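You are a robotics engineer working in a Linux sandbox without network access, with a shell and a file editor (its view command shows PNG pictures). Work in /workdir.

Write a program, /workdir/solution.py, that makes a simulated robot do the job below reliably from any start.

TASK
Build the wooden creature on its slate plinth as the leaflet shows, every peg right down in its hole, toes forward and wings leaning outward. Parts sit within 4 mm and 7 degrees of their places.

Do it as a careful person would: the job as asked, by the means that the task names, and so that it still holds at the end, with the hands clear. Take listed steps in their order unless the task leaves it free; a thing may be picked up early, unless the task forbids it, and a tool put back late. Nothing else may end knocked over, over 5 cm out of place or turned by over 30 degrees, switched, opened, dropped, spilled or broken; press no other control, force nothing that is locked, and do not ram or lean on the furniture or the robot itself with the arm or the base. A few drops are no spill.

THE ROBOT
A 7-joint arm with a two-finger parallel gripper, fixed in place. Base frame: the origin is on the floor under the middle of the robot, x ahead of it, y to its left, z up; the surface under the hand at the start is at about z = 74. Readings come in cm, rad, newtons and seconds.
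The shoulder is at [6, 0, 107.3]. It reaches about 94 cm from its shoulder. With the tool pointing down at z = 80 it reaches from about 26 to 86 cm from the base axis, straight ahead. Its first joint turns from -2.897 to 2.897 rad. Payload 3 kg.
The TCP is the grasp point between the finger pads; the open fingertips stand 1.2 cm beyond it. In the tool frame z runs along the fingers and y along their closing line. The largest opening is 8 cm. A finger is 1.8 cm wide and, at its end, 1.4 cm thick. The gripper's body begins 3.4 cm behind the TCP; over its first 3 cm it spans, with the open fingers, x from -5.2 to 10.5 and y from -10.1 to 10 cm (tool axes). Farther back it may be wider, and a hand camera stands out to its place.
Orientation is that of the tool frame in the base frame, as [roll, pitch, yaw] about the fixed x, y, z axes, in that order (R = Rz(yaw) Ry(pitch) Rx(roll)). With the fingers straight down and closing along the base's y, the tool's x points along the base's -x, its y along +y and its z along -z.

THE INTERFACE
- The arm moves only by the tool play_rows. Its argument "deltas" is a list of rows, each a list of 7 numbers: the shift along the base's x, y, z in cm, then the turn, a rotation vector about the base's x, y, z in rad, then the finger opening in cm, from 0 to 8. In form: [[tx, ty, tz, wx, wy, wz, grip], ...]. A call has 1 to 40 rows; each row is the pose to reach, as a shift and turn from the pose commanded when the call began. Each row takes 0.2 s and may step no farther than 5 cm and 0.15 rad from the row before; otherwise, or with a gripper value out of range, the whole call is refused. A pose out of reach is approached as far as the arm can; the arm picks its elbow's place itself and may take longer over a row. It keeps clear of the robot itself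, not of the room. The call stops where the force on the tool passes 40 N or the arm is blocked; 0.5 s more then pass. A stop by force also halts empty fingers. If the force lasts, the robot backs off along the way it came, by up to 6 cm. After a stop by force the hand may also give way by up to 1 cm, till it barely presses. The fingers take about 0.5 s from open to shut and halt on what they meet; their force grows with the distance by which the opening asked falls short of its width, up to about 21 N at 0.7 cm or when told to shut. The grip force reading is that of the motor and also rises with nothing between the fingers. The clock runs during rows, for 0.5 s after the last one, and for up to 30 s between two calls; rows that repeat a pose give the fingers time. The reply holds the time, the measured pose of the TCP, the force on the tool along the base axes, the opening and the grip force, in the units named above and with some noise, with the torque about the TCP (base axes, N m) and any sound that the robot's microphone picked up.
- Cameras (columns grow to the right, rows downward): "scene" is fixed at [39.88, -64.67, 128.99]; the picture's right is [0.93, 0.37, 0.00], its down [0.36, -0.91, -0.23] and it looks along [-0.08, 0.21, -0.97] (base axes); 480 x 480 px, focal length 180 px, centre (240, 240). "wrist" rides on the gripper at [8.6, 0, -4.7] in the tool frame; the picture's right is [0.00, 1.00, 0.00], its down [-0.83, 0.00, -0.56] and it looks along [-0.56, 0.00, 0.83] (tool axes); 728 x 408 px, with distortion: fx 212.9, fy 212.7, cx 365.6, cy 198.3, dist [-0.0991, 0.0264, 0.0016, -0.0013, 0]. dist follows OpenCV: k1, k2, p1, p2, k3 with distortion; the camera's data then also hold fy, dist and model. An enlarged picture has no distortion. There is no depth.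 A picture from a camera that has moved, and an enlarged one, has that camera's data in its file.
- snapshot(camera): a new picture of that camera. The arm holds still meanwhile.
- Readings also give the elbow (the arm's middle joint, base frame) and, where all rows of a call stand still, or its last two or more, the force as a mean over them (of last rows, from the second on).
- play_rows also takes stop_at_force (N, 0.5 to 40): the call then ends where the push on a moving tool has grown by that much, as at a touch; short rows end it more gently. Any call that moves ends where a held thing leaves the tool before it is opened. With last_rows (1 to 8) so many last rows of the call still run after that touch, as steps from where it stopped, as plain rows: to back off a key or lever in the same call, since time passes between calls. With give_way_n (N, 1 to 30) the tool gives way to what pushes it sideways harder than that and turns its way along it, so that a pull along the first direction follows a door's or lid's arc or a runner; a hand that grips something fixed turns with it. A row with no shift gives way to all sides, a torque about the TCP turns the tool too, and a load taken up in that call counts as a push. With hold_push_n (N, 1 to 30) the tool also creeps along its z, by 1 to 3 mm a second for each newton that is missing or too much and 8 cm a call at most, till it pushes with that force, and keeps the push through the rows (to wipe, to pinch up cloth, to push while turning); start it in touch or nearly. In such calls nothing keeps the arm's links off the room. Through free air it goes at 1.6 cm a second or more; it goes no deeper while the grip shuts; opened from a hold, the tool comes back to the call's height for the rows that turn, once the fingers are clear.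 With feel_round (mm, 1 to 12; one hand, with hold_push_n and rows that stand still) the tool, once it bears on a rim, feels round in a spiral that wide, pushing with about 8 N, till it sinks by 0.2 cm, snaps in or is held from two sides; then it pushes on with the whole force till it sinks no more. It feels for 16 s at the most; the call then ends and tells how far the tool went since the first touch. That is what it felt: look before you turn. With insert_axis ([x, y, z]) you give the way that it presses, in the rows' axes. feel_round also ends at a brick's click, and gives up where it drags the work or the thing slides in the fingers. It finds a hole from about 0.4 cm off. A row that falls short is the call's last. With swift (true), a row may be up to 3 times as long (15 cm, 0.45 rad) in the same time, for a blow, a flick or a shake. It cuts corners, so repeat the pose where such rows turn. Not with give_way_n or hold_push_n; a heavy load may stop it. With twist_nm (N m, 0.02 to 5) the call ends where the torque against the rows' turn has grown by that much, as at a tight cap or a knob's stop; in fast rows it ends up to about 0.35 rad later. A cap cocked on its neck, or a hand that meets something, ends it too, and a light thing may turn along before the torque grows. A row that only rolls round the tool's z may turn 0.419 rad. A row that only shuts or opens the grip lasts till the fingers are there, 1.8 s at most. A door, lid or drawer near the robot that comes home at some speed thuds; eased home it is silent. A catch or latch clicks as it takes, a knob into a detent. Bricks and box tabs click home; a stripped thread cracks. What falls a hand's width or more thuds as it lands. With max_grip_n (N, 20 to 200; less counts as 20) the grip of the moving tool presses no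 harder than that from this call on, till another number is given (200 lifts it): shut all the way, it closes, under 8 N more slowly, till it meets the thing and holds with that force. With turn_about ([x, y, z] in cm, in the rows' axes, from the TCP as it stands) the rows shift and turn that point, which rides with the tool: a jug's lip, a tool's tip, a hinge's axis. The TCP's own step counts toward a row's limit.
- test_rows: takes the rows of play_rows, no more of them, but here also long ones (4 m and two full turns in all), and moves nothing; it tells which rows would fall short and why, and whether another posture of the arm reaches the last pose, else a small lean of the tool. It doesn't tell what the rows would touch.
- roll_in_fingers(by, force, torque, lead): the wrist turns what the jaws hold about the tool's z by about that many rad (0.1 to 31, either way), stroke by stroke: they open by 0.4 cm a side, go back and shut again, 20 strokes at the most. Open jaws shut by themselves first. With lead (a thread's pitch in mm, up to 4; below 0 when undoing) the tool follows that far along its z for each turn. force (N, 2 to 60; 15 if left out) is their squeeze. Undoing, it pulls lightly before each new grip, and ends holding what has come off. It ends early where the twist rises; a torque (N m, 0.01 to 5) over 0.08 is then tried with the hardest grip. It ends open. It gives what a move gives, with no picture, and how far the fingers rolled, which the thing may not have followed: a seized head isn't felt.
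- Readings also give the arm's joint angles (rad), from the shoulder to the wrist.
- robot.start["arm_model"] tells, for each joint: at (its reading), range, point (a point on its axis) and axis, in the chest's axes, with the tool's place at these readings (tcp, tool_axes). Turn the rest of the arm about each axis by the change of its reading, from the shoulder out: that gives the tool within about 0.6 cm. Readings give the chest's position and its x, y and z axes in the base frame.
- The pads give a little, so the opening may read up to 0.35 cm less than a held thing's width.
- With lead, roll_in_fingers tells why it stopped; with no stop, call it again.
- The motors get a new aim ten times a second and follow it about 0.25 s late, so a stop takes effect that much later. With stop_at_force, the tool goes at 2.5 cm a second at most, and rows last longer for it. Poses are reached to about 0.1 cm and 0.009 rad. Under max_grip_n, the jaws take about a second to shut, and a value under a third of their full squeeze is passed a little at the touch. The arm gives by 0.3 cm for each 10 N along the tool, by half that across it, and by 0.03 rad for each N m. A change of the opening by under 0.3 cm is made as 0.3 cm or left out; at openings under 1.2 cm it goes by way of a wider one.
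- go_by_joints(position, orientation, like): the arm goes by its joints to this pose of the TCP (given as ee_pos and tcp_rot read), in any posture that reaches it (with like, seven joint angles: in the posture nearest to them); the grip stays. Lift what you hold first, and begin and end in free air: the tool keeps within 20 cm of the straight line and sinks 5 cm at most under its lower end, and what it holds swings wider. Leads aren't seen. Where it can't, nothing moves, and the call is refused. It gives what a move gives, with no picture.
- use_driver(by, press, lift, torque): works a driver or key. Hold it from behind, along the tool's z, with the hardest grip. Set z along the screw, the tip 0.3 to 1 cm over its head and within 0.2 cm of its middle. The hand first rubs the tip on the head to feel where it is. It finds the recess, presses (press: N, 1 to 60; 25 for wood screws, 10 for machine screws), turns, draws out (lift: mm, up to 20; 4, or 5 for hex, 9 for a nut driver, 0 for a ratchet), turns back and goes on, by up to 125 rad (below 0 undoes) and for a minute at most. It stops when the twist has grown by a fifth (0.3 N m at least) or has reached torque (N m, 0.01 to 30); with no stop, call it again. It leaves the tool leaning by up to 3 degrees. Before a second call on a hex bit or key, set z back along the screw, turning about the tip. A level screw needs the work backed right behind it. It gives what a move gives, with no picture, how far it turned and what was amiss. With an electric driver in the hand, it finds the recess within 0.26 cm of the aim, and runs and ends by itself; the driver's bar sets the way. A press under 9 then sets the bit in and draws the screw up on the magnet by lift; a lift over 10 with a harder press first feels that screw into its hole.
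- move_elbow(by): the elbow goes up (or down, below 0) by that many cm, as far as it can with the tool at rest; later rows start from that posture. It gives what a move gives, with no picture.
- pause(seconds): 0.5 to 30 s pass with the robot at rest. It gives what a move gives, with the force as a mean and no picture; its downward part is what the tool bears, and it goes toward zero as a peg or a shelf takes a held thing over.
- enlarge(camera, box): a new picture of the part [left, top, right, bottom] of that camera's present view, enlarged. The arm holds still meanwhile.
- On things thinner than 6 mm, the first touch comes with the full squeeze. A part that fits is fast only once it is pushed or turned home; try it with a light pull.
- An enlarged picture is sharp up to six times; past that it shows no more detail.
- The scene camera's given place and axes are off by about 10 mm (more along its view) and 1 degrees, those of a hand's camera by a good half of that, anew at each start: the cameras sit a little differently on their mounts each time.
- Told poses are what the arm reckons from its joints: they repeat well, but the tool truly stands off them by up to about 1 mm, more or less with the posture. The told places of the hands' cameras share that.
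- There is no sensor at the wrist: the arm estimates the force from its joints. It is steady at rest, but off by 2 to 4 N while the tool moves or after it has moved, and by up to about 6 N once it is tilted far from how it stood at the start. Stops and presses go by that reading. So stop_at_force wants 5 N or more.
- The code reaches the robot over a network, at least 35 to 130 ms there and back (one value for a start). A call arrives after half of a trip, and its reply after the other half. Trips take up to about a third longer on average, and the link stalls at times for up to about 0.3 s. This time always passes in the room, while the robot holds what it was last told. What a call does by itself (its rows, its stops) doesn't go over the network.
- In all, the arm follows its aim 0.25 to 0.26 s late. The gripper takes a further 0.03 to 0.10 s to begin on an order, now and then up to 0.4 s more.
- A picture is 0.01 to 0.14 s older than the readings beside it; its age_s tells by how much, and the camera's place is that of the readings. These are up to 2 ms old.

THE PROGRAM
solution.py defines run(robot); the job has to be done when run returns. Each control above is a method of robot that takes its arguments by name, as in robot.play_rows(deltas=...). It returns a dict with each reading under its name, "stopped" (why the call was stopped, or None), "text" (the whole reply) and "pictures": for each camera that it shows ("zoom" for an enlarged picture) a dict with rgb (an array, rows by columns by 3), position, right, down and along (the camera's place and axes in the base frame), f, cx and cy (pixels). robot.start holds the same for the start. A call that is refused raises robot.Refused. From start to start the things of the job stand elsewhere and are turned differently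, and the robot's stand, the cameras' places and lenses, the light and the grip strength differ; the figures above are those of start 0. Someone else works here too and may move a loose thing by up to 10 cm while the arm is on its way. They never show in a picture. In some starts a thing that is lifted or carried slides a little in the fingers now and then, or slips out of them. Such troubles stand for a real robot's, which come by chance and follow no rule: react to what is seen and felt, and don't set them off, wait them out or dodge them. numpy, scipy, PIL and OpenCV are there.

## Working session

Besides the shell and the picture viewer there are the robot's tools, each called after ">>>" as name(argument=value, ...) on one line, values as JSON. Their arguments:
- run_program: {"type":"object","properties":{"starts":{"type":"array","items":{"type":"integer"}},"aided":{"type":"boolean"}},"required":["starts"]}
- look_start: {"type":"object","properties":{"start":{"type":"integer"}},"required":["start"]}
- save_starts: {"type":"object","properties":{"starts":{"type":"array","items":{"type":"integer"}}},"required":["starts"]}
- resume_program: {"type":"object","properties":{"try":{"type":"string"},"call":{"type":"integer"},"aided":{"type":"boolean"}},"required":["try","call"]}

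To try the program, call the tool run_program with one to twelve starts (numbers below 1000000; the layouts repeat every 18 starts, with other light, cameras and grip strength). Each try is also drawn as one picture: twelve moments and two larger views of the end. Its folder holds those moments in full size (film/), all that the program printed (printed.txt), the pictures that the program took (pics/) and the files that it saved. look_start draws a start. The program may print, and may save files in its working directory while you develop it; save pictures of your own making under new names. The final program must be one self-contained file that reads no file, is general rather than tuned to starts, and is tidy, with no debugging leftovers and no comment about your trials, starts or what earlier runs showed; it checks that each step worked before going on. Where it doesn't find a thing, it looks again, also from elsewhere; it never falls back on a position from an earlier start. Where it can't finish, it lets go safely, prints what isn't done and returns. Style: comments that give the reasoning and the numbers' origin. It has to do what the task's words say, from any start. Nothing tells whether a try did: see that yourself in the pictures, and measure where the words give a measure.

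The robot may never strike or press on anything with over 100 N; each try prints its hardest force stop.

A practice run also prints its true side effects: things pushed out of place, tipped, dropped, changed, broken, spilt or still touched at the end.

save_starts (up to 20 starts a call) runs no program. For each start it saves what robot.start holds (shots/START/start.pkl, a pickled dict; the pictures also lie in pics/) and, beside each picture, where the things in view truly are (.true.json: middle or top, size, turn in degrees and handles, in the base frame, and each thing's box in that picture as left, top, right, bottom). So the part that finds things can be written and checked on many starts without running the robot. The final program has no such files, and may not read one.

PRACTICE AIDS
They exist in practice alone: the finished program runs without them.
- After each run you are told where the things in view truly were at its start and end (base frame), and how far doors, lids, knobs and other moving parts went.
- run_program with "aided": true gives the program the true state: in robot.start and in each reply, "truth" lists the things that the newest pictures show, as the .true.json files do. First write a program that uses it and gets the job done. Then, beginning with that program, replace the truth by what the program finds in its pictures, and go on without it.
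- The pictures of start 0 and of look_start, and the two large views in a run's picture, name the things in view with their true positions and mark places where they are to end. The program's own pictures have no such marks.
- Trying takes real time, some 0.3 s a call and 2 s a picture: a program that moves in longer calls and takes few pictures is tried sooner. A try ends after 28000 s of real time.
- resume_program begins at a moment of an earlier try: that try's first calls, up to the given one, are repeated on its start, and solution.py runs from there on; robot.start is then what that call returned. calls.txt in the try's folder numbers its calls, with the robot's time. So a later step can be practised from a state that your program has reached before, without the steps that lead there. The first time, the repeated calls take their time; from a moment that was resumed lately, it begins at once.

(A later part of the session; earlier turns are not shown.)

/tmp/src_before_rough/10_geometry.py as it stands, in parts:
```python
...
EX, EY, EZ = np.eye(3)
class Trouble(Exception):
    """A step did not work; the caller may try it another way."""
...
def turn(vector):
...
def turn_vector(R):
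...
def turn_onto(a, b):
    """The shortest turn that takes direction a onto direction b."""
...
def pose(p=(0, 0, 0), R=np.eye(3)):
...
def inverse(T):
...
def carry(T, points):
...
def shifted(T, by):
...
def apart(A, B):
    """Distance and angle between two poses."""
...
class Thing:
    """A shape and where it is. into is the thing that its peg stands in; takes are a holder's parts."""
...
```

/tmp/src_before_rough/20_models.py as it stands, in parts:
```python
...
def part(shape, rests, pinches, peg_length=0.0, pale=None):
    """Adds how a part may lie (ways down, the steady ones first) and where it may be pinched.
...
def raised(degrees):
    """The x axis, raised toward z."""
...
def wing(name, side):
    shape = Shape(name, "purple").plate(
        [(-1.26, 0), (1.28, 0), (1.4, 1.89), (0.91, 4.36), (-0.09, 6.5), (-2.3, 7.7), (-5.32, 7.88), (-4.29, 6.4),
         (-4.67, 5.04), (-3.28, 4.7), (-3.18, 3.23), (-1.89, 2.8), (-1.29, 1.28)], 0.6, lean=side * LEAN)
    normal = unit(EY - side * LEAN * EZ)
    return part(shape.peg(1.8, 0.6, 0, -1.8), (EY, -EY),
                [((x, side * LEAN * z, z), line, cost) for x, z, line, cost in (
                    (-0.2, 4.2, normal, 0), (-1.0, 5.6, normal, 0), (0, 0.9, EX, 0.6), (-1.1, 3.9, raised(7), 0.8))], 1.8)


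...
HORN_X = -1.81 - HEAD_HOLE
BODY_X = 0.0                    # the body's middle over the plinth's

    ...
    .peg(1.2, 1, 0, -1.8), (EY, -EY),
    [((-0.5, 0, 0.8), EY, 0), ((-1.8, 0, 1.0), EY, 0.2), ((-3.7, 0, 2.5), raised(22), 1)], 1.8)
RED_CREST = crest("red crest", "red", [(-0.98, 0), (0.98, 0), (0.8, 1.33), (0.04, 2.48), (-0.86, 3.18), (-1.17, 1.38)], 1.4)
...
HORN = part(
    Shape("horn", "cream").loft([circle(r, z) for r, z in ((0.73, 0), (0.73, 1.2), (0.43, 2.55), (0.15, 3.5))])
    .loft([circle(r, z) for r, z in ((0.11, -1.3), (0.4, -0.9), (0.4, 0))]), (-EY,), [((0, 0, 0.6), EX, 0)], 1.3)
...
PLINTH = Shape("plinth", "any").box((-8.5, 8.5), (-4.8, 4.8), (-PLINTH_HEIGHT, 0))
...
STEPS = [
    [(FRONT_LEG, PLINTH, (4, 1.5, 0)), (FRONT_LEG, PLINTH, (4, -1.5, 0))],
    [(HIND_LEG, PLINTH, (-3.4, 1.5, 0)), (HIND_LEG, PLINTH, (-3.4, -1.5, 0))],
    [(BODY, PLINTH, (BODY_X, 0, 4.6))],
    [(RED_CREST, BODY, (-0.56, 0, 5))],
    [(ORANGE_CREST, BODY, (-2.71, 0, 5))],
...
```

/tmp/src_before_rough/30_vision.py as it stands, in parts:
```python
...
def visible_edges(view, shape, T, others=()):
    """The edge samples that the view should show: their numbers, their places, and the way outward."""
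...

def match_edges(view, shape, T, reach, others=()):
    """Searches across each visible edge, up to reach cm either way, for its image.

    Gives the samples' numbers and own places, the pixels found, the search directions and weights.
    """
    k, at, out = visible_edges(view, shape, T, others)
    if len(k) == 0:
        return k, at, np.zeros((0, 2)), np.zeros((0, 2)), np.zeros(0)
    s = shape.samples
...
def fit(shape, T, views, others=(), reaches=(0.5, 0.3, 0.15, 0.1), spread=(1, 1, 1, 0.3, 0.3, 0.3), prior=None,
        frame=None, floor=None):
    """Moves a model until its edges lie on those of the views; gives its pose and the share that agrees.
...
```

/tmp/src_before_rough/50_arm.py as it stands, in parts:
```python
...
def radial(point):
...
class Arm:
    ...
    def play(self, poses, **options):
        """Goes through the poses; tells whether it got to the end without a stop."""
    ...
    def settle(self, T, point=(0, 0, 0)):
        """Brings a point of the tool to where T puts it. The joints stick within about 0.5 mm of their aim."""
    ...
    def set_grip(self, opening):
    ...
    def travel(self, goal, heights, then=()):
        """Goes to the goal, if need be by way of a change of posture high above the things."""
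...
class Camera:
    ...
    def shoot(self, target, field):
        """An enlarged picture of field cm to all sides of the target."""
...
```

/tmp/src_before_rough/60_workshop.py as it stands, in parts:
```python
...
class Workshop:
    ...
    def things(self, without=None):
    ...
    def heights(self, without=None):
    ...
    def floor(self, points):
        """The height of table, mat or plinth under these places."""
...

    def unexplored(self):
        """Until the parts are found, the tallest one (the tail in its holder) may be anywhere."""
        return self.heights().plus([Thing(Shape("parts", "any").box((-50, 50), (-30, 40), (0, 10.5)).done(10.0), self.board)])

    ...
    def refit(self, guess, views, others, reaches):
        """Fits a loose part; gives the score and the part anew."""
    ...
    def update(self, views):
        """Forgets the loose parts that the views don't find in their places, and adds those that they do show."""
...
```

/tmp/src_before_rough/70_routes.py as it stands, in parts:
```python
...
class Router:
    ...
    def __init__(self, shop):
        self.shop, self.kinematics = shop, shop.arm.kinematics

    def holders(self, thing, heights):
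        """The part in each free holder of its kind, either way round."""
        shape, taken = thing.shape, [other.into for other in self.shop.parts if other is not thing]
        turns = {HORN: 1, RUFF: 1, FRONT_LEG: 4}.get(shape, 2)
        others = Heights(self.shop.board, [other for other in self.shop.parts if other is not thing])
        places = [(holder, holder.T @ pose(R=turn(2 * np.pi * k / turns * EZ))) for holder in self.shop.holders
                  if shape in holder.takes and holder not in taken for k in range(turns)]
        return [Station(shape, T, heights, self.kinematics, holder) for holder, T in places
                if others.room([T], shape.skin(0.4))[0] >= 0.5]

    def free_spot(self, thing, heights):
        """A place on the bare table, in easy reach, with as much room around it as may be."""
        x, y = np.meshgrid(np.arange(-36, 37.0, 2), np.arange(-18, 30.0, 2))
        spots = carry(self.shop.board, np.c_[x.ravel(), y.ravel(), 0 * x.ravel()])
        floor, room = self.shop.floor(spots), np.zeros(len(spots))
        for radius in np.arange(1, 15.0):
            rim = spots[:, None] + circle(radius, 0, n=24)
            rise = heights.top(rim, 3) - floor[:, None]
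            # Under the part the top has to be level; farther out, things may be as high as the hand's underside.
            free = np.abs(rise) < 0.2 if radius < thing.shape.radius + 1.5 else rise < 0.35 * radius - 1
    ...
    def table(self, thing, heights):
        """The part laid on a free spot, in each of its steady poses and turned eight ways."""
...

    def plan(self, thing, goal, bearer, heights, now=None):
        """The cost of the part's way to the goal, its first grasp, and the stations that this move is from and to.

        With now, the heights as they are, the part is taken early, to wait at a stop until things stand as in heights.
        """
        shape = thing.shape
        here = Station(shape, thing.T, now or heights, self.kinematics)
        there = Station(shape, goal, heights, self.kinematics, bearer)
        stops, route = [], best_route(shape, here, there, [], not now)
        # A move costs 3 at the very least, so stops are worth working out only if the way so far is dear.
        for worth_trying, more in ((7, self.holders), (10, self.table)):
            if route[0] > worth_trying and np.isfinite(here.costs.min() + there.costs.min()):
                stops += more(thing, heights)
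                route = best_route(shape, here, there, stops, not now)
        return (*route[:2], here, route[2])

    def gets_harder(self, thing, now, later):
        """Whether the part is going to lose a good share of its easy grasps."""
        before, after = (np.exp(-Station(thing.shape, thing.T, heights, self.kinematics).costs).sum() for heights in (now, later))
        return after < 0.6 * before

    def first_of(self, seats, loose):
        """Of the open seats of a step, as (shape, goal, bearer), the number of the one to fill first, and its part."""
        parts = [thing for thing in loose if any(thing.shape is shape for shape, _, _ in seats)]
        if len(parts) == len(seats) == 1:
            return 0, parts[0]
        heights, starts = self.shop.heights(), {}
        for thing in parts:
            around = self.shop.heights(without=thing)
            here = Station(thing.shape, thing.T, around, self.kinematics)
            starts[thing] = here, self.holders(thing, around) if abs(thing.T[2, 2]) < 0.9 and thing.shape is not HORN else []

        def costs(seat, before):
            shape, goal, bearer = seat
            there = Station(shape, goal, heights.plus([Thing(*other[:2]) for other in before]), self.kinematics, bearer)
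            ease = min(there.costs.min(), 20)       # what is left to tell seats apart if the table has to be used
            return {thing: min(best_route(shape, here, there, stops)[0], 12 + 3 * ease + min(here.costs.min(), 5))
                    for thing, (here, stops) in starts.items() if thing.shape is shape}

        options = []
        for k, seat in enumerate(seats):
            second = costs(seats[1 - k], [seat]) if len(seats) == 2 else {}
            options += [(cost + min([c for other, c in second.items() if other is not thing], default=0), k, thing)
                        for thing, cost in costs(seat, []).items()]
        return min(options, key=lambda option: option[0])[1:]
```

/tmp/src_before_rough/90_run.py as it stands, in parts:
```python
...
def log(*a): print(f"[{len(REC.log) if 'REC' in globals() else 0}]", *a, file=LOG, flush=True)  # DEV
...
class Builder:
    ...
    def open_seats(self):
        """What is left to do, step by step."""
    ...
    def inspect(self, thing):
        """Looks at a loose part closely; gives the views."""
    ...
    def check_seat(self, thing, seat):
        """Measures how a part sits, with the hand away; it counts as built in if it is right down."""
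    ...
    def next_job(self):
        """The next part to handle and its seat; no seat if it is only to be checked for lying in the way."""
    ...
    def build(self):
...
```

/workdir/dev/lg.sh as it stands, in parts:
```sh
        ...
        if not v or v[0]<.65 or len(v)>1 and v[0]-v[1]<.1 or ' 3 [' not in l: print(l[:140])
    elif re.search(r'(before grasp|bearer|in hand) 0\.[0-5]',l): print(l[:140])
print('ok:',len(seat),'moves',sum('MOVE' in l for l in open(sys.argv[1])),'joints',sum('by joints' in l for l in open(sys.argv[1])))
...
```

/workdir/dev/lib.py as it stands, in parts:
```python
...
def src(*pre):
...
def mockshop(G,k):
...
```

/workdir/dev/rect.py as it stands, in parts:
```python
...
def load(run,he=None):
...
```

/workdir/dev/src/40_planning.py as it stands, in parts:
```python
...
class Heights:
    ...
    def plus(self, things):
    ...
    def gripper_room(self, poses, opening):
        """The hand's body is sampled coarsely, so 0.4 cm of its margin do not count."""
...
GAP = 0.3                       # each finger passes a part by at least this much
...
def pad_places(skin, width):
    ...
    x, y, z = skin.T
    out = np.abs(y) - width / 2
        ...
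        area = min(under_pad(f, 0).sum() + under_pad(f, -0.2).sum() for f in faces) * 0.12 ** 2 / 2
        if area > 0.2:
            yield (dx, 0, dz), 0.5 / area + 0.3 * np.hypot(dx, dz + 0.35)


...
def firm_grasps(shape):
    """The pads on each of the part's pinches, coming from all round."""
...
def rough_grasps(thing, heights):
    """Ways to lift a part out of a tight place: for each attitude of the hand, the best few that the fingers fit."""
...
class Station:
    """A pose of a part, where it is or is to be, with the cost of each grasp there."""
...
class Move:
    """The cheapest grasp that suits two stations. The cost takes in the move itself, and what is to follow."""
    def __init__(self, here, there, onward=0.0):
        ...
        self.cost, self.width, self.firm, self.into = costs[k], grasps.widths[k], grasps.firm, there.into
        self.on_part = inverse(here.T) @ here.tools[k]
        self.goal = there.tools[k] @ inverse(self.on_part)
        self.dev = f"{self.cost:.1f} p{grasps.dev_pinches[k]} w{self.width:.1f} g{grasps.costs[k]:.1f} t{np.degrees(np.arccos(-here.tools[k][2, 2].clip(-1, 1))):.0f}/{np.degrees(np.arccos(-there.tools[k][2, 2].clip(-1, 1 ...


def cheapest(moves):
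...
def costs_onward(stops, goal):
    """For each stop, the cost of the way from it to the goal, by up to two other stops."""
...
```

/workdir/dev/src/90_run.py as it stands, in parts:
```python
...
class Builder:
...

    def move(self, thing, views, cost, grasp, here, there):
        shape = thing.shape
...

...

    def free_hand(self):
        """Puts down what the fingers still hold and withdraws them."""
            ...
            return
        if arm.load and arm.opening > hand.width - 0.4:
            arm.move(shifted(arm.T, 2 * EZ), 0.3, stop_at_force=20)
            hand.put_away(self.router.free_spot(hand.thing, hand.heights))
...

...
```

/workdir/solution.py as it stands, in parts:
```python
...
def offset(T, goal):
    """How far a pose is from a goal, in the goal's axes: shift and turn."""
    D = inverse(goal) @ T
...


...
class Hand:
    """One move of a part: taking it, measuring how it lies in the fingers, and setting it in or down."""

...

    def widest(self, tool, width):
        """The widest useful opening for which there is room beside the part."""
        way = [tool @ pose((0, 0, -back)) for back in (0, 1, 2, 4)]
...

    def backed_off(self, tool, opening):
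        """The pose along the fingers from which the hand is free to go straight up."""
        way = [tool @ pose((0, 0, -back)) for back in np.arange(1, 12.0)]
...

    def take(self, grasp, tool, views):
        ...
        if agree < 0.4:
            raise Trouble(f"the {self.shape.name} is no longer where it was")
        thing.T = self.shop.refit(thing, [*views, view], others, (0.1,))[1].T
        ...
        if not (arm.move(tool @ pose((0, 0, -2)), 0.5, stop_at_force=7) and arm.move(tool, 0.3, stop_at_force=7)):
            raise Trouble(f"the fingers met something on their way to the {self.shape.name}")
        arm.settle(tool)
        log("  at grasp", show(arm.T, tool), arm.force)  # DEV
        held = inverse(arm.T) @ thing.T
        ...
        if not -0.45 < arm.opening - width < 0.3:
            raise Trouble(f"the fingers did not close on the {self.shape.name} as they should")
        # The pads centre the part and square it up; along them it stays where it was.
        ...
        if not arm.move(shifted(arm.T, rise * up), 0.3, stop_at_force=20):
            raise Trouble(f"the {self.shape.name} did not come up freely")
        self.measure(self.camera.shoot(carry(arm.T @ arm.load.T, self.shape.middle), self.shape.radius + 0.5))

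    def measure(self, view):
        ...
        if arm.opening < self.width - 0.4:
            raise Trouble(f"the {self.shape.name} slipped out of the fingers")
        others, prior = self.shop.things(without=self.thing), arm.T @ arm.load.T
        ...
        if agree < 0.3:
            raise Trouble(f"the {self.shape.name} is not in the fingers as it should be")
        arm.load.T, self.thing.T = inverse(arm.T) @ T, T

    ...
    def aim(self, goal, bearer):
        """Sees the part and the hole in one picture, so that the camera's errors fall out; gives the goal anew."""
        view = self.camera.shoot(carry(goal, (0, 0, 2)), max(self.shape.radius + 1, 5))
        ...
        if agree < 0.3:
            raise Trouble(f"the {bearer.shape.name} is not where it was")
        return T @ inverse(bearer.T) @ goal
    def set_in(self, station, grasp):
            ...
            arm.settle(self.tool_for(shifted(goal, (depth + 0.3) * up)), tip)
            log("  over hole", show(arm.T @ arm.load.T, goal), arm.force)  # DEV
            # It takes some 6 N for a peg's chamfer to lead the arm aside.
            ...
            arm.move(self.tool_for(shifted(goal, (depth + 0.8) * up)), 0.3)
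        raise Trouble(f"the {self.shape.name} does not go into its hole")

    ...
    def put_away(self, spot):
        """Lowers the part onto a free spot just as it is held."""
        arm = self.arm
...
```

```bash
cd /workdir/dev && python - <<'E'
p='src/70_routes.py'; s=open(p).read()
s=s.replace('''        self.shop, self.kinematics = shop, shop.arm.kinematics
''','''        self.shop, self.kinematics = shop, shop.arm.kinematics
        self.failed = []        # shapes, and the grasps on them that have not worked

    def start(self, thing, heights, grasps=None):
        """The part where it is. A grasp costs more for each one like it that has failed."""
        here = Station(thing.shape, thing.T, heights, self.kinematics, grasps=grasps)
        for shape, on_part in self.failed:
            if shape is thing.shape:
                off = inverse(thing.T @ on_part) @ here.tools
                here.costs += 1.0 * ((np.linalg.norm(off[:, :3, 3], axis=1) < 1.2) & (np.abs(off[:, 1, 1]) > 0.96))
        return here

    def rough_start(self, thing, heights):
        grasps = rough_grasps(thing, heights)
        return grasps and self.start(thing, heights, grasps)

    def ease(self, thing, heights):
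        """The cost of the best grasp of any kind on a part where it is."""
        starts = filter(None, (self.start(thing, heights), self.rough_start(thing, heights)))
        return min((here.costs + here.grasps.costs).min() for here in starts)
''')
old=s[s.index("    def plan(self, thing"):s.index("    def gets_harder")]
new='''    def plan(self, thing, goal, bearer, heights, now=None, holders=True):
        """The first move of the part's cheapest way to the goal.

        With now, the heights as they are, the part is taken early, to wait at a stop until things stand as in heights.
        """
        here, there = self.start(thing, now or heights), Station(thing.shape, goal, heights, self.kinematics, bearer)
        best, stops = Move(here, there, np.inf if now else 0), []
        # A move costs 3 at the very least, so stops are worth working out only if the way so far is dear.
        for worth_trying, more in ((6.5, self.holders), (9, self.table)):
            if best.cost <= worth_trying:
                return best
            stops += more(thing, heights)
            onward = costs_onward(stops, there)
            best = cheapest([best] + [Move(here, stop, onward[stop]) for stop in stops if holders or not stop.into])
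        here = self.rough_start(thing, now or heights)
        if here:
            costs = here.costs + here.grasps.costs
            among = costs <= min(np.sort(costs)[:400][-1], best.cost - 5)
            # The part is let go a little high, as it may sit askew in the fingers.
            best = cheapest([best] + [
                Move(here, Station(thing.shape, shifted(stop.T, 0.2 * EZ), heights, self.kinematics, None, here.grasps, among),
                     onward[stop]) for stop in stops if not stop.into and onward[stop] < best.cost - 3])
        return best

    def in_the_way_of(self, thing):
        """A loose part whose removal makes the part easier to take, or at least comes nearer to that."""
        shop = self.shop
        near = sorted((other for other in shop.parts if other is not thing and not other.seat
                       and np.linalg.norm(other.middle - thing.middle) < 20), key=lambda o: np.linalg.norm(o.middle - thing.middle))
        def without(some):
            return self.ease(thing, shop.furniture.plus([t for t in (shop.plinth, *shop.parts) if t not in (thing, *some)]))

        now, gone = without([]), near
        best = without(gone)
        if not best < now - 1:
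            return None
        for other in near[::-1]:        # put back those that do no harm
            if without([t for t in gone if t is not other]) < min(best + 0.5, now - 1):
                gone = [t for t in gone if t is not other]
        return min(gone, key=lambda other: self.ease(other, shop.heights(without=other)), default=None)

'''
s=s.replace(old,new)
old=s[s.index("        heights, starts = self.shop.heights(), {}"):s.index("        options = []")]
new='''        heights, starts = self.shop.heights(), {}
        for thing in parts:
            around = self.shop.heights(without=thing)
            stops = self.holders(thing, around) if abs(thing.T[2, 2]) < 0.9 and thing.shape is not HORN else []
            starts[thing] = self.start(thing, around), stops, min(self.ease(thing, around), 10)

        def costs(seat, before):
            shape, goal, bearer = seat
            there = Station(shape, goal, heights.plus([Thing(*other[:2]) for other in before]), self.kinematics, bearer)
            by_table = 10 + 3 * min(there.costs.min(), 20)      # a rough guess, to tell the seats apart
            return {thing: min([Move(here, there).cost, by_table + ease]
                               + [Move(here, stop, rest).cost for stop, rest in costs_onward(stops, there).items()])
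                    for thing, (here, stops, ease) in starts.items() if thing.shape is shape}

'''
s=s.replace(old,new); open(p,'w').write(s)

p='src/20_models.py'; s=open(p).read()
s=s.replace("BODY_X = 0.0 ","BODY_X = -0.1").replace("[((-0.5, 0, 0.8), EY, 0), ((-1.8, 0, 1.0), EY, 0.2), ((-3.7, 0, 2.5), raised(22), 1)]","[((-0.5, 0, 0.8), EY, 0), ((-1.8, 0, 1.0), EY, 0.2), ((-3.5, 0, 2.3), EY, 0.3), ((-4.2, 0, 4.6), EY, 0.2),\n     ((-4.1, 0, 3.2), EX, 1)]")
open(p,'w').write(s)

p='src/30_vision.py'; s=open(p).read()
s=s.replace('''def match_edges(view''','''def in_sight(view, shape, T, others):
    """Whether the view should show enough of the shape's edges (4 cm of them) to judge by."""
    return len(visible_edges(view, shape, T, others)[0]) > 26


def match_edges(view''',1)
open(p,'w').write(s)
E
cat > src/80_handling.py <<'E'


# ---------------------------------------------------------------------------- taking and setting parts

def offset(T, goal):
    """How far a pose is from a goal, in the goal's axes: shift and turn."""
    D = inverse(goal) @ T
    return D[:3, 3], turn_vector(D[:3, :3])


def show(T, goal): return np.round(offset(T, goal)[0], 2).tolist(), np.round(offset(T, goal)[1], 3).tolist()  # DEV


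class Hand:
    """One move of a part: taking it, measuring how it lies in the fingers, and setting it in or down."""

    def __init__(self, shop, thing, move):
        self.shop, self.arm, self.camera, self.thing, self.move = shop, shop.arm, shop.camera, thing, move
        self.shape, self.heights = thing.shape, shop.heights(without=thing)
        self.width, self.touched = move.width, False

    def holds(self):
        return self.arm.load and self.arm.opening > max(self.width - 0.5, self.width / 2)

    def widest(self, tool, width):
        """The widest useful opening for which there is room beside the part."""
        way = [tool @ pose((0, 0, -back)) for back in (0, 1, 2, 4)]
        narrowest = width + 2 * GAP
        room = min(self.heights.gripper_room(way, narrowest).min(), 0.25)
        return next((opening for opening in np.minimum(width + np.array([1.6, 1.2, 0.9]), 8)
                     if self.heights.gripper_room(way, opening + 0.2).min() >= max(room, 0.05)), narrowest)

    def backed_off(self, tool, opening):
        """The pose along the fingers from which the hand is free to go straight up."""
        way = [tool @ pose((0, 0, -back)) for back in np.arange(1, 12.0)]
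        clear = np.cumprod(self.heights.gripper_room(way, opening) > 0) > 0
        room = np.minimum(self.shop.heights().gripper_room(way, opening), 0.5) * clear
        return way[2 + room[2:].argmax()]

    def take(self, views):
        thing, arm, on_part = self.thing, self.arm, self.move.on_part
        tool = thing.T @ on_part
        opening = self.widest(tool, self.width)
        arm.set_grip(opening)
        arm.travel(self.backed_off(tool, opening), self.shop.heights(), [tool])
        view, others = self.camera.shoot(thing.middle, self.shape.radius + 1), self.shop.things(without=thing)
        # Someone may have moved the part while the arm was on its way.
        seen, agree = fit(self.shape, thing.T, [view], others, (0.2, 0.1), (0.1, 0.1, 0.05, 0.02, 0.02, 0.03))
        log("  before grasp", round(agree, 2), show(seen, thing.T))  # DEV
        if in_sight(view, self.shape, thing.T, others) and (agree < 0.4 or apart(seen, thing.T)[0] > 0.4):
            raise Trouble(f"the {self.shape.name} is no longer where it was")
        thing.T = self.shop.refit(thing, [*views, view], others, (0.1,))[1].T
        tool, self.touched = thing.T @ on_part, True
        if not (arm.move(tool @ pose((0, 0, -2)), 0.5, stop_at_force=7) and arm.move(tool, 0.3, stop_at_force=7)):
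            # The fingertips may touch the table a little early.
            if apart(arm.T, tool)[0] > 0.2:
                raise Trouble(f"the fingers met something on their way to the {self.shape.name}")
        else:
            arm.settle(tool)
        log("  at grasp", show(arm.T, tool), arm.force)  # DEV
        held = inverse(arm.T) @ thing.T
        arm.set_grip(0)
        log("  shut", arm.opening, round(self.width, 2), arm.force)  # DEV
        if not (-0.45 if self.move.firm else -0.3 * self.width) < arm.opening - self.width < 0.3:
            raise Trouble(f"the fingers did not close on the {self.shape.name} as they should")
        # The pads centre the part and square it up; along them it stays where it was.
        squared = inverse(on_part)
        squared[[0, 2], 3] += (held @ on_part)[[0, 2], 3]
        arm.load, self.width = Thing(self.shape, squared), arm.opening
        up, rise = (thing.T[:3, 2], self.shape.peg_length + 0.8) if thing.into else (EZ, 1.5)
        thing.into = None
        if not arm.move(shifted(arm.T, rise * up), 0.3, stop_at_force=20):
            raise Trouble(f"the {self.shape.name} did not come up freely")
        self.look()

    def look(self, centre=None, field=0.0):
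        """Finds how the part lies in the fingers, and gives the picture.

        In a firm grasp it can only shift along the pads and turn about the closing line.
        """
        arm, prior = self.arm, self.arm.T @ self.arm.load.T
        if not self.holds():
            raise Trouble(f"the {self.shape.name} slipped out of the fingers")
        view = self.camera.shoot(carry(prior, self.shape.middle) if centre is None else centre, max(self.shape.radius + 1, field))
        others, self.thing.T = self.shop.things(without=self.thing), prior
        if not in_sight(view, self.shape, prior, others):
            log("  in hand: hidden")  # DEV
            return view
        askew = np.array([0, 1, 0, 1, 0, 1]) * (not self.move.firm)
        T, agree = fit(self.shape, prior, [view], others, (0.25, 0.15, 0.1),
                       (0.1, 0.04, 0.1, 0.015, 0.025, 0.015) + 0.06 * askew, frame=arm.T)
        log("  in hand", round(agree, 2), show(T @ inverse(prior) @ arm.T, arm.T), arm.opening)  # DEV
        if agree < 0.65:
            starts = [pose()] + [pose(sign * shift, turn(sign * angle)) for sign in (1, -1) for shift, angle in (
                (0.6 * EX, 0 * EY), (0.6 * EZ, 0 * EY), (0 * EX, 0.2 * EY), (0 * EX, 0.2 * EZ * askew[5]))]
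            slid = [fit(self.shape, arm.T @ start @ arm.load.T, [view], others, (0.6, 0.3, 0.15, 0.1),
                        (0.4, 0.06, 0.4, 0.03, 0.2, 0.03) + 0.15 * askew, prior, arm.T) for start in starts]
            best = max(slid, key=lambda s: s[1])
            log("  slid?", round(best[1], 2), show(best[0] @ inverse(prior) @ arm.T, arm.T))  # DEV
            if best[1] > agree + 0.1:
                T, agree = best
        if agree < 0.3:
            raise Trouble(f"the {self.shape.name} is not in the fingers as it should be")
        arm.load.T, self.thing.T = inverse(arm.T) @ T, T
        return view

    def tool_for(self, T):
        return T @ inverse(self.arm.load.T)

    def aim(self, goal, bearer):
        """Sees the part and the hole in one picture, so that the camera's errors fall out; gives the goal anew."""
        view = self.look(carry(goal, (0, 0, 2)), 5)
        others = self.shop.things(without=bearer)
        if not in_sight(view, bearer.shape, bearer.T, others):
            log("  bearer: hidden")  # DEV
            return goal
        T, agree = fit(bearer.shape, bearer.T, [view], others, (0.25, 0.15, 0.1), (0.1, 0.1, 0.07, 0.005, 0.005, 0.01), frame=self.move.goal)
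        log("  bearer", round(agree, 2), show(T @ inverse(bearer.T) @ self.move.goal, self.move.goal))  # DEV
        if agree < 0.3:
            raise Trouble(f"the {bearer.shape.name} is not where it was")
        return T @ inverse(bearer.T) @ self.move.goal

    def set_in(self):
        arm, depth, goal = self.arm, self.shape.peg_length, self.move.goal
        up = goal[:3, 2]
        arm.travel(self.tool_for(shifted(goal, (depth + 0.8) * up)), self.heights, [self.tool_for(goal)])
        for spiral in (3, 5, 9):
            goal = self.aim(goal, self.move.into)
            tip = carry(arm.load.T, (0, 0, -depth))
            arm.move(self.tool_for(shifted(goal, (depth + 0.3) * up)), 0.3, stop_at_force=10)
            arm.settle(self.tool_for(shifted(goal, (depth + 0.3) * up)), tip)
            log("  over hole", show(arm.T @ arm.load.T, goal), arm.force)  # DEV
            # It takes some 6 N for a peg's chamfer to lead the arm aside.
            arm.move(shifted(arm.T, -(offset(arm.T @ arm.load.T, goal)[0][2] + 0.05) * up), 0.1, stop_at_force=10)
            log("  down", show(arm.T @ arm.load.T, goal), arm.force, (arm.stopped or "")[:30])  # DEV
            if offset(arm.T @ arm.load.T, goal)[0][2] > 0.15:
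                arm.play([arm.T] * 2, hold_push_n=8, feel_round=spiral, insert_axis=(-up).tolist())
                log("  felt", show(arm.T @ arm.load.T, goal), arm.force, (arm.stopped or "")[:300])  # DEV
            self.look()
            log("  seen", show(self.thing.T, goal))  # DEV
            if offset(self.thing.T, goal)[0][2] < 0.4 * depth:
                self.thing.into = self.move.into
                return self.let_go()
            arm.move(shifted(arm.T, 0.6 * up), 0.3)
            arm.move(self.tool_for(shifted(goal, (depth + 0.8) * up)), 0.3)
        raise Trouble(f"the {self.shape.name} does not go into its hole")

    def set_down(self):
        arm, goal = self.arm, self.move.goal
        arm.travel(self.tool_for(shifted(goal, 1.5 * EZ)), self.heights, [self.tool_for(goal)])
        self.look()
        goal = self.shop.lowered(self.shape, goal)
        arm.move(self.tool_for(shifted(goal, 0.05 * EZ)), 0.15, stop_at_force=5)
        log("  laid", show(arm.T @ arm.load.T, goal), arm.force, (arm.stopped or "")[:30])  # DEV
        self.thing.T = goal
        self.let_go()

    def put_away(self, spot):
        """Lowers the part onto a free spot just as it is held."""
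        arm = self.arm
        R = turn((radial(spot) - radial(arm.T[:3, 3])) * EZ) @ turn_onto(arm.T[:3, 2], -EZ) @ arm.T[:3, :3]
        drop = max(1.4, -carry(pose(R=R) @ arm.load.T, self.shape.corners)[:, 2].min())
        arm.travel(pose(spot + (drop + 3) * EZ, R), self.heights)
        arm.move(pose(spot + drop * EZ, R), 0.2, stop_at_force=5)
        self.thing.T = arm.T @ arm.load.T
        self.let_go()

    def let_go(self):
        arm = self.arm
        opening = self.widest(arm.T, arm.opening + 0.15)
        arm.load = None
        arm.set_grip(opening)
        log("  opened", arm.opening, arm.force)  # DEV
        arm.move(self.backed_off(arm.T, opening), 0.4, stop_at_force=10)
E
python - <<'E'
p='/workdir/dev/src/60_workshop.py'; s=open(p).read()
s=s.replace('''    def unexplored(self):''','''    def lowered(self, shape, T):
        """The pose moved up or down until the shape touches the floor."""
        corners = carry(T, shape.corners)
        return shifted(T, (self.floor(corners) - corners[:, 2]).max() * EZ)

    def unexplored(self):''')
open(p,'w').write(s)
p='/workdir/dev/src/90_run.py'; s=open(p).read()
old=s[s.index("    def move(self, thing, views, cost"):s.index("    def free_hand")]
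new='''    def move(self, thing, views, move):
        log("MOVE", thing.shape.name, move.dev)  # DEV
        if not np.isfinite(move.cost):
            raise Trouble(f"there is no way to take the {thing.shape.name} to its seat")
        self.hand = Hand(self.shop, thing, move)
        self.hand.take(views)
        self.hand.set_in() if move.into else self.hand.set_down()
        self.hand = None

    def install(self, thing, seat):
        """Takes the part to its seat, in as many moves as it needs."""
        for _ in range(8):
            views = self.inspect(thing)
            shape, goal, bearer = self.goal(seat)
            if thing.shape is not shape:
                return
            move = self.router.plan(thing, goal, bearer, self.shop.heights(without=thing))
            other = self.router.in_the_way_of(thing) if move.risk > 4 else None
            if other:
                log("in the way of", shape.name, move.dev, "is", other.shape.name)  # DEV
                self.set_aside(other, holders=False)
                continue
            self.move(thing, views, move)
            if thing.into is bearer:
                return self.check_seat(thing, seat)

    def foresee(self, thing):
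        """A loose part's goal, what is to bear it, and the heights as they will be by its turn."""
        creature, standing = {PLINTH: self.shop.plinth}, []
        for step in STEPS:
            for shape, bearer, place in step:
                if shape is thing.shape:
                    earlier = [built for built, its_step in standing if its_step is not step]
                    return creature[bearer].T @ pose(place), creature[bearer], self.shop.heights(without=thing).plus(earlier)
                creature[shape] = Thing(shape, creature[bearer].T @ pose(place))
                standing.append((creature[shape], step))

    def set_aside(self, thing, holders=True):
        """Moves a part to a holder or a free spot from which it can be taken when its turn comes."""
        views = self.inspect(thing)
        self.move(thing, views, self.router.plan(thing, *self.foresee(thing), self.shop.heights(without=thing), holders))

    def make_way(self, thing):
        """Sets a part aside now if the creature would later keep the arm from it."""
        (goal, bearer, later), now = self.foresee(thing), self.shop.heights(without=thing)
        if self.router.gets_harder(thing, now, later):
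            waiting, early = (self.router.plan(thing, goal, bearer, later, heights).cost for heights in (None, now))
            log("make way?", thing.shape.name, round(waiting, 1), round(early, 1))  # DEV
            if early < waiting - 0.5:
                self.set_aside(thing)

'''
s=s.replace(old,new)
s=s.replace('''        if arm.load and arm.opening > hand.width - 0.4:
            arm.move(shifted(arm.T, 2 * EZ), 0.3, stop_at_force=20)''','''        if hand.touched:
            self.router.failed.append((hand.shape, hand.move.on_part))
        if hand.holds():
            arm.move(shifted(arm.T, 2.6 * EZ), 0.3, stop_at_force=20)''')
open(p,'w').write(s)
p='/workdir/dev/src/40_planning.py'; s=open(p).read()
s=s.replace('''        self.on_part = inverse(here.T) @ here.tools[k]
''','''        self.risk = grasps.costs[k] + here.costs[k] if np.isfinite(self.cost) else np.inf       # that of the taking alone
        self.on_part = inverse(here.T) @ here.tools[k]
''')
open(p,'w').write(s)
E
cat > rt2.py <<'E'
# rt2.py K...: plays the planning through offline, with perfect moves
from lib import *
import time
G=src(); G0=G['Builder'].build.__globals__; globals().update(G); G0['log']=lambda *a: print(' ',k,*a) if 'in the way' in a[0] else None
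for k in sys.argv[1:]:
    w=mockshop(G,int(k)); B=Builder(w); R=B.router; t0=time.time(); out=[]
    def fake(thing,views,move):
        out.append((thing.shape.name,move))
        if not np.isfinite(move.cost): raise Trouble('NONE')
        thing.T,thing.into=move.goal if move.into else w.lowered(thing.shape,move.goal),move.into
    def seat_it(thing,seat): thing.seat=seat
    B.move=fake; B.inspect=lambda t:None; B.check_seat=seat_it; n=0
    while B.open_seats():
        thing,seat=B.next_job(); out.clear()
        try:
            if seat: B.install(thing,seat)
            else: B.checked.add(thing); B.make_way(thing)
        except Trouble: pass
        n+=len(out)
        if out and (len(out)>1 or out[0][1].cost>6.5 or not seat): print(k,'' if seat else 'EARLY',thing.shape.name,' | '.join(('' if nm==thing.shape.name else nm+' ')+m.dev for nm,m in out),flush=True)
        if seat and not thing.seat: print(k,'FAILED',thing.shape.name); thing.T,thing.seat,thing.into=B.goal(seat)[1],seat,None
    print(k,'moves',n,'time',round(time.time()-t0),flush=True)
E
export OMP_NUM_THREADS=1 OPENBLAS_NUM_THREADS=1
(timeout 560 python rt2.py 0 1 2 3 4 5 6 7 > /tmp/a.txt 2>&1 & timeout 560 python rt2.py 8 9 12 13 14 15 16 17 > /tmp/b.txt 2>&1; wait); cat /tmp/a.txt /tmp/b.txt | cut -c1-230
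```

```text
0  front leg 8.1 p0 w2.4 g0.7 t2/0 c0.2/0.2 table | 4.5 p0 w2.4 g0.8 t45/45 c0.8/0.5 plinth
0  front leg 6.6 p2 w1.0 g2.1 t29/60 c1.2/0.8 plinth
0  neck 8.1 p-1 w2.4 g1.4 t0/2 c0.1/0.1 table | 4.1 p0 w1.0 g0.5 t29/60 c0.4/0.7 body
0  left wing 7.9 p3 w4.2 g2.8 t3/75 c0.4/2.2 body
0  right wing inf p0 w0.6 g0.4 t97/16 cinf/0.3 body
0 FAILED right wing
0  horn 7.7 p0 w1.5 g1.6 t13/90 c1.3/2.3 head
0 moves 17 time 125
1  front leg 13.9 p-1 w4.6 g1.7 t28/54 c1.2/1.6 table | 6.8 p0 w2.4 g1.1 t53/38 c2.0/1.3 plinth
1  left wing 7.6 p3 w4.2 g2.8 t2/75 c0.2/2.1 body
1  right wing inf p0 w0.6 g0.4 t97/16 cinf/0.3 body
1 FAILED right wing
1  horn 14.5 p-1 w1.3 g2.1 t43/50 c1.4/1.8 table | 6.7 p0 w1.5 g1.4 t10/83 c0.4/2.3 head
1 moves 17 time 103
2  front leg 8.8 p-1 w6.9 g1.2 t26/24 c0.5/0.2 table | 4.5 p0 w2.4 g0.8 t37/53 c0.7/0.6 plinth
2  left wing 8.4 p3 w4.2 g2.8 t2/75 c1.0/2.1 body
2  right wing inf p0 w0.6 g0.4 t90/16 cinf/0.3 body
2 FAILED right wing
2  horn 7.2 p0 w1.5 g1.0 t8/82 c2.2/1.5 head
2 moves 16 time 109
3  front leg 11.0 p0 w2.4 g0.7 t7/7 c0.2/0.2 table | 7.4 p0 w2.4 g0.8 t30/60 c0.4/0.8 holder | 2.9 p1 w1.4 g0.3 t0/0 c0.1/0.1 plinth
3  left wing 12.4 p-1 w4.9 g2.0 t13/13 c0.4/0.2 table | 7.3 p3 w4.2 g2.6 t6/83 c0.4/1.7 body
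3  horn 6.9 p0 w1.5 g1.0 t4/90 c1.4/2.0 head
3  horn 11.1 p-1 w1.5 g1.4 t26/29 c0.5/0.4 table | 6.3 p0 w1.5 g1.4 t10/83 c0.4/1.9 head
3 moves 19 time 103
4  front leg 8.5 p-1 w5.5 g1.2 t0/1 c0.2/0.1 table | 4.6 p0 w2.4 g1.0 t45/45 c0.6/0.5 plinth
4  left wing 12.8 p-1 w3.1 g2.2 t13/25 c0.1/0.3 table | 7.7 p3 w4.2 g2.6 t6/83 c0.4/2.2 body
4  right wing inf p0 w0.6 g0.4 t90/16 cinf/0.3 body
4 FAILED right wing
4 moves 17 time 96
8  front leg 11.3 p-1 w2.7 g1.9 t28/28 c0.4/0.4 table | 6.2 p0 w2.4 g0.9 t53/38 c1.5/1.3 plinth
8  front leg 8.2 p-1 w6.9 g1.1 t0/1 c0.1/0.1 table | 4.4 p0 w2.4 g0.9 t45/45 c0.6/0.5 plinth
8  left wing inf p0 w0.6 g0.4 t91/16 cinf/0.3 body
8 FAILED left wing
8  right wing inf p0 w0.6 g0.4 t76/16 cinf/0.3 body
8 FAILED right wing
8  horn inf p0 w1.5 g0.7 t87/0 cinf/inf head
8 FAILED horn
8 moves 17 time 131
9 EARLY horn 10.0 p-1 w1.5 g1.2 t0/3 c0.1/0.1 table
9  front leg 8.5 p0 w2.4 g1.0 t22/68 c1.1/1.0 holder | 2.9 p1 w1.4 g0.3 t0/0 c0.1/0.1 plinth
9  front leg 9.6 p-1 w6.9 g1.1 t0/1 c0.2/0.1 table | 5.7 p0 w2.4 g1.1 t52/38 c1.6/0.5 plinth
9  neck 7.8 p-1 w3.3 g1.1 t0/2 c0.1/0.1 table | 4.1 p0 w1.0 g0.5 t29/60 c0.4/0.7 body
9  left wing 7.6 p3 w4.2 g2.8 t22/75 c0.2/2.1 body
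9  right wing 11.3 p3 w4.2 g2.5 t18/75 c0.3/2.7 holder | 3.4 p0 w0.6 g0.3 t18/18 c0.3/0.3 body
9  horn 10.8 p-1 w4.8 g1.3 t0/6 c0.2/0.4 table | 6.3 p0 w1.5 g1.1 t6/90 c0.4/2.3 head
9 moves 21 time 133
12 EARLY head 14.2 p2 w6.8 g1.3 t52/30 c1.0/0.4 table
12  front leg 9.1 p-1 w2.6 g1.5 t13/14 c0.2/0.2 table | 4.7 p0 w2.4 g1.0 t38/53 c0.5/0.7 plinth
12  front leg 8.2 p0 w2.4 g0.7 t1/0 c0.2/0.2 table | 4.6 p0 w2.4 g0.8 t45/45 c0.8/0.6 plinth
12  left wing 7.4 p3 w4.2 g2.6 t5/83 c0.4/1.8 body
12  right wing inf p0 w0.6 g0.4 t97/16 cinf/0.3 body
12 FAILED right wing
12  head 9.0 p2 w6.8 g2.1 t60/30 c0.9/0.6 table | 3.0 p0 w3.8 g0.3 t0/0 c0.1/0.1 neck
12 moves 19 time 154
13  left wing 7.5 p3 w4.2 g2.6 t16/83 c0.6/1.7 body
13  right wing inf p0 w0.6 g0.4 t90/16 cinf/0.3 body
13 FAILED right wing
13 moves 15 time 72
14  front leg 8.8 p-1 w2.5 g1.5 t0/1 c0.2/0.1 table | 4.5 p0 w2.4 g0.7 t38/53 c0.7/0.6 plinth
14  front leg 8.8 p-1 w6.9 g1.1 t0/1 c0.2/0.1 table | 4.9 p0 w2.4 g1.0 t45/45 c0.6/0.8 plinth
```

```bash
cd /workdir/dev && python - <<'E'
p='src/40_planning.py'; s=open(p).read()
s=s.replace('''        if area > 0.2:
            yield (dx, 0, dz), 0.5 / area + 0.3 * np.hypot(dx, dz + 0.35)''','''        if area > 0.1:
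            yield (dx, 0, dz), 0.55 / (area + 0.1) + 0.3 * np.hypot(dx, dz + 0.35)''')
open(p,'w').write(s)
p='src/20_models.py'; s=open(p).read()
s=s.replace("(0, 0.9, EX, 0.6), (-1.1, 3.9, raised(7), 0.8))], 1.8)","(0, 0.9, EX, 0.4), (-1.1, 3.9, raised(7), 0.4),\n                    (-2.38, 5.77, raised(18), 0.7))], 1.8)")
open(p,'w').write(s)
E
cat > wings.py <<'E'
from lib import *
G=src(); globals().update(G)
for k in sys.argv[1:]:
    w=mockshop(G,int(k)); B=Builder(w); R=B.router; K=R.kinematics
    for step in STEPS[:7]:
        for seat in step:
            t=next(p for p in w.parts if p.shape is seat[0] and not p.seat); t.T,t.seat,t.into=B.goal(seat)[1],seat,None
    w.parts=[p for p in w.parts if 'wing' not in p.shape.name]; print(k,w.board[:3,3].round())
    for i,seat in enumerate(STEPS[7]):
        shape,goal,bearer=B.goal(seat); t=Thing(shape,w.board); H=w.heights(); hs=R.holders(t,H); tb=R.table(t,H)
        for second in (0,1):
            H2=H.plus([Thing(*B.goal(STEPS[7][1-i])[:2])]) if second else H
            there=Station(shape,goal,H2,K,bearer); on=costs_onward(hs,there); on[there]=0
            print('  ',shape.name,second,' || '.join(cheapest(Move(s,h,c) for s in tb[8*f:8*f+8] for h,c in on.items()).dev for f in (0,1)),flush=True)
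E
export OMP_NUM_THREADS=1 OPENBLAS_NUM_THREADS=1
(timeout 560 python wings.py 0 1 3 5 > /tmp/a.txt 2>&1 & timeout 560 python wings.py 7 8 12 16 > /tmp/b.txt 2>&1; wait); cat /tmp/a.txt /tmp/b.txt | cut -c1-230
```

```text
0 [ 43. -40.  75.]
   left wing 0 7.2 p3 w4.2 g2.2 t2/75 c0.4/2.1 body || inf p0 w0.6 g0.5 t90/16 cinf/0.3 holder
   left wing 1 10.8 p3 w4.2 g3.0 t24/53 c0.5/0.7 holder || inf p0 w0.6 g0.5 t90/16 cinf/0.3 holder
   right wing 0 inf p0 w0.6 g0.4 t90/16 cinf/inf holder || 10.8 p3 w4.2 g2.3 t17/60 c0.5/1.3 holder
   right wing 1 inf p0 w0.6 g0.4 t90/16 cinf/inf holder || 10.8 p3 w4.2 g2.3 t17/60 c0.5/1.3 holder
1 [58. 12. 75.]
   left wing 0 6.8 p3 w4.2 g2.1 t6/83 c0.4/1.8 body || inf p0 w0.6 g0.5 t90/16 cinf/0.3 holder
   left wing 1 11.1 p3 w4.2 g3.1 t39/38 c1.3/0.8 holder || inf p0 w0.6 g0.5 t90/16 cinf/0.3 holder
   right wing 0 inf p0 w0.6 g0.4 t90/16 cinf/0.3 holder || 10.2 p3 w4.2 g2.6 t24/53 c0.5/1.2 holder
   right wing 1 inf p0 w0.6 g0.4 t90/16 cinf/0.3 holder || 10.2 p3 w4.2 g2.6 t24/53 c0.5/1.2 holder
3 [59.  7. 75.]
   left wing 0 6.7 p3 w4.2 g2.1 t6/83 c0.4/1.7 body || inf p0 w0.6 g0.5 t90/16 cinf/0.3 holder
   left wing 1 11.0 p3 w4.2 g3.1 t39/38 c1.3/0.6 holder || inf p0 w0.6 g0.5 t90/16 cinf/0.3 holder
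   right wing 0 inf p0 w0.6 g0.4 t90/16 cinf/0.3 holder || 10.0 p3 w4.2 g2.3 t17/60 c0.5/1.4 holder
   right wing 1 inf p0 w0.6 g0.4 t90/16 cinf/0.3 holder || 10.0 p3 w4.2 g2.3 t17/60 c0.5/1.4 holder
5 [59.  2. 75.]
   left wing 0 6.7 p3 w4.2 g2.1 t6/83 c0.4/1.7 body || inf p0 w0.6 g0.5 t90/16 cinf/0.3 holder
   left wing 1 11.1 p3 w4.2 g2.8 t17/60 c0.5/1.3 holder || inf p0 w0.6 g0.5 t90/16 cinf/0.3 holder
   right wing 0 inf p0 w0.6 g0.4 t90/16 cinf/1.3 holder || 9.9 p3 w4.2 g2.3 t17/60 c0.5/1.4 holder
   right wing 1 inf p0 w0.6 g0.4 t90/16 cinf/1.3 holder || 9.9 p3 w4.2 g2.3 t17/60 c0.5/1.4 holder
7 [58. -8. 75.]
   left wing 0 7.2 p3 w4.2 g2.1 t6/83 c0.4/2.2 body || inf p0 w0.6 g0.5 t90/16 cinf/0.3 holder
   left wing 1 10.8 p3 w4.2 g2.8 t17/60 c0.5/1.4 holder || inf p0 w0.6 g0.5 t90/16 cinf/0.3 holder
   right wing 0 inf p0 w0.6 g0.4 t90/16 cinf/inf holder || 10.3 p3 w4.2 g2.3 t17/60 c0.5/1.2 holder
   right wing 1 inf p0 w0.6 g0.4 t90/16 cinf/inf holder || 10.3 p3 w4.2 g2.3 t17/60 c0.5/1.2 holder
8 [59. 27. 75.]
   left wing 0 10.2 p3 w4.2 g3.2 t47/31 c0.8/0.3 holder || 9.1 p3 w4.2 g3.5 t23/83 c1.1/2.1 body
   left wing 1 10.2 p3 w4.2 g3.2 t47/31 c0.8/0.3 holder || 9.1 p3 w4.2 g3.5 t23/83 c1.1/2.1 body
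   right wing 0 inf p0 w0.6 g0.4 t90/16 cinf/0.3 holder || 7.4 p3 w4.2 g1.9 t2/75 c0.2/2.8 body
   right wing 1 inf p0 w0.6 g0.4 t90/16 cinf/0.3 holder || 9.7 p3 w4.2 g2.8 t47/31 c0.8/0.3 holder
12 [59. -3. 75.]
   left wing 0 6.8 p3 w4.2 g2.1 t6/83 c0.4/1.8 body || inf p0 w0.6 g0.5 t90/16 cinf/0.3 holder
   left wing 1 10.9 p3 w4.2 g2.8 t17/60 c0.5/1.3 holder || inf p0 w0.6 g0.5 t90/16 cinf/0.3 holder
   right wing 0 inf p0 w0.6 g0.4 t90/16 cinf/inf holder || 10.0 p3 w4.2 g2.3 t17/60 c0.5/1.3 holder
   right wing 1 inf p0 w0.6 g0.4 t90/16 cinf/inf holder || 10.0 p3 w4.2 g2.3 t17/60 c0.5/1.3 holder
16 [ 39. -44.  75.]
   left wing 0 7.3 p3 w4.2 g2.2 t2/75 c0.4/2.2 body || inf p0 w0.6 g0.5 t90/16 cinf/0.3 holder
   left wing 1 11.0 p3 w4.2 g2.8 t17/60 c0.5/1.4 holder || inf p0 w0.6 g0.5 t90/16 cinf/0.3 holder
   right wing 0 inf p0 w0.6 g0.4 t90/16 cinf/inf holder || 10.9 p3 w4.2 g2.7 t39/38 c1.3/0.4 holder
   right wing 1 inf p0 w0.6 g0.4 t90/16 cinf/inf holder || 10.9 p3 w4.2 g2.7 t39/38 c1.3/0.4 holder
```

```bash
cd /workdir/dev && cat > wings2.py <<'E'
from lib import *
G=src(); globals().update(G)
for k in sys.argv[1:]:
    w=mockshop(G,int(k)); B=Builder(w); R=B.router; K=R.kinematics
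    for step in STEPS[:7]:
        for seat in step:
            t=next(p for p in w.parts if p.shape is seat[0] and not p.seat); t.T,t.seat,t.into=B.goal(seat)[1],seat,None
    w.parts=[p for p in w.parts if 'wing' not in p.shape.name]; print(k,w.board[:3,3].round())
    for i,seat in enumerate(STEPS[7]):
        shape,goal,bearer=B.goal(seat); t=Thing(shape,w.board); H=w.heights(); hs=R.holders(t,H); tb=R.table(t,H); g=firm_grasps(shape); side=1-2*i
        ang=np.degrees(np.arctan2(-g.poses[:,1,2]*side,-g.poses[:,2,2])).round()   # + = hand on the outer side
        cam=np.sign(g.poses[:,2,0])  # + camera up
        H2=H.plus([Thing(*B.goal(STEPS[7][1-i])[:2])])
        for name,c in (('table',np.min([s.costs for s in tb[8*(1-i):8*(2-i)]],0)),('holder',np.min([s.costs for s in hs],0)),('body2',Station(shape,goal,H2,K,bearer).costs)):
            o=[]
            for p in (2,3,4):
                for u in (1,-1):
                    m=(g.dev_pinches==p)&(cam==u)&np.isfinite(c)&(ang>0)
                    if m.any(): o.append(f"p{p}{'^' if u>0 else 'v'} {ang[m].min():.0f}..{ang[m].max():.0f}")
            print('  ',shape.name,name,o)
E
python wings2.py 3 0
```

```text
3 [59.  7. 75.]
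   left wing table ['p2^ 75..150', 'p2v 68..112', 'p3^ 75..135', 'p3v 75..135']
   left wing holder ['p3^ 45..68', 'p3v 45..53', 'p4^ 8..76', 'p4v 8..68']
   left wing body2 ['p4^ 8..46', 'p4v 8..46']
   right wing table ['p2^ 75..150', 'p2v 68..112', 'p3^ 105..127', 'p3v 105..127']
   right wing holder ['p3^ 45..75', 'p3v 45..53', 'p4^ 8..68', 'p4v 8..61']
   right wing body2 ['p3^ 45..68', 'p3v 45..68', 'p4^ 8..68', 'p4v 8..68']
0 [ 43. -40.  75.]
   left wing table ['p2^ 75..150', 'p2v 68..112', 'p3^ 83..127', 'p3v 83..127']
   left wing holder ['p3^ 45..68', 'p3v 45..53', 'p4^ 8..76', 'p4v 8..68']
   left wing body2 ['p3^ 45..45', 'p3v 45..45', 'p4^ 31..61', 'p4v 8..61']
   right wing table ['p2^ 75..150', 'p2v 68..112', 'p3^ 105..127', 'p3v 105..127']
   right wing holder ['p3^ 45..75', 'p3v 45..53', 'p4^ 8..83', 'p4v 8..61']
   right wing body2 ['p3^ 45..60', 'p3v 45..60', 'p4^ 8..54', 'p4v 8..54']
```

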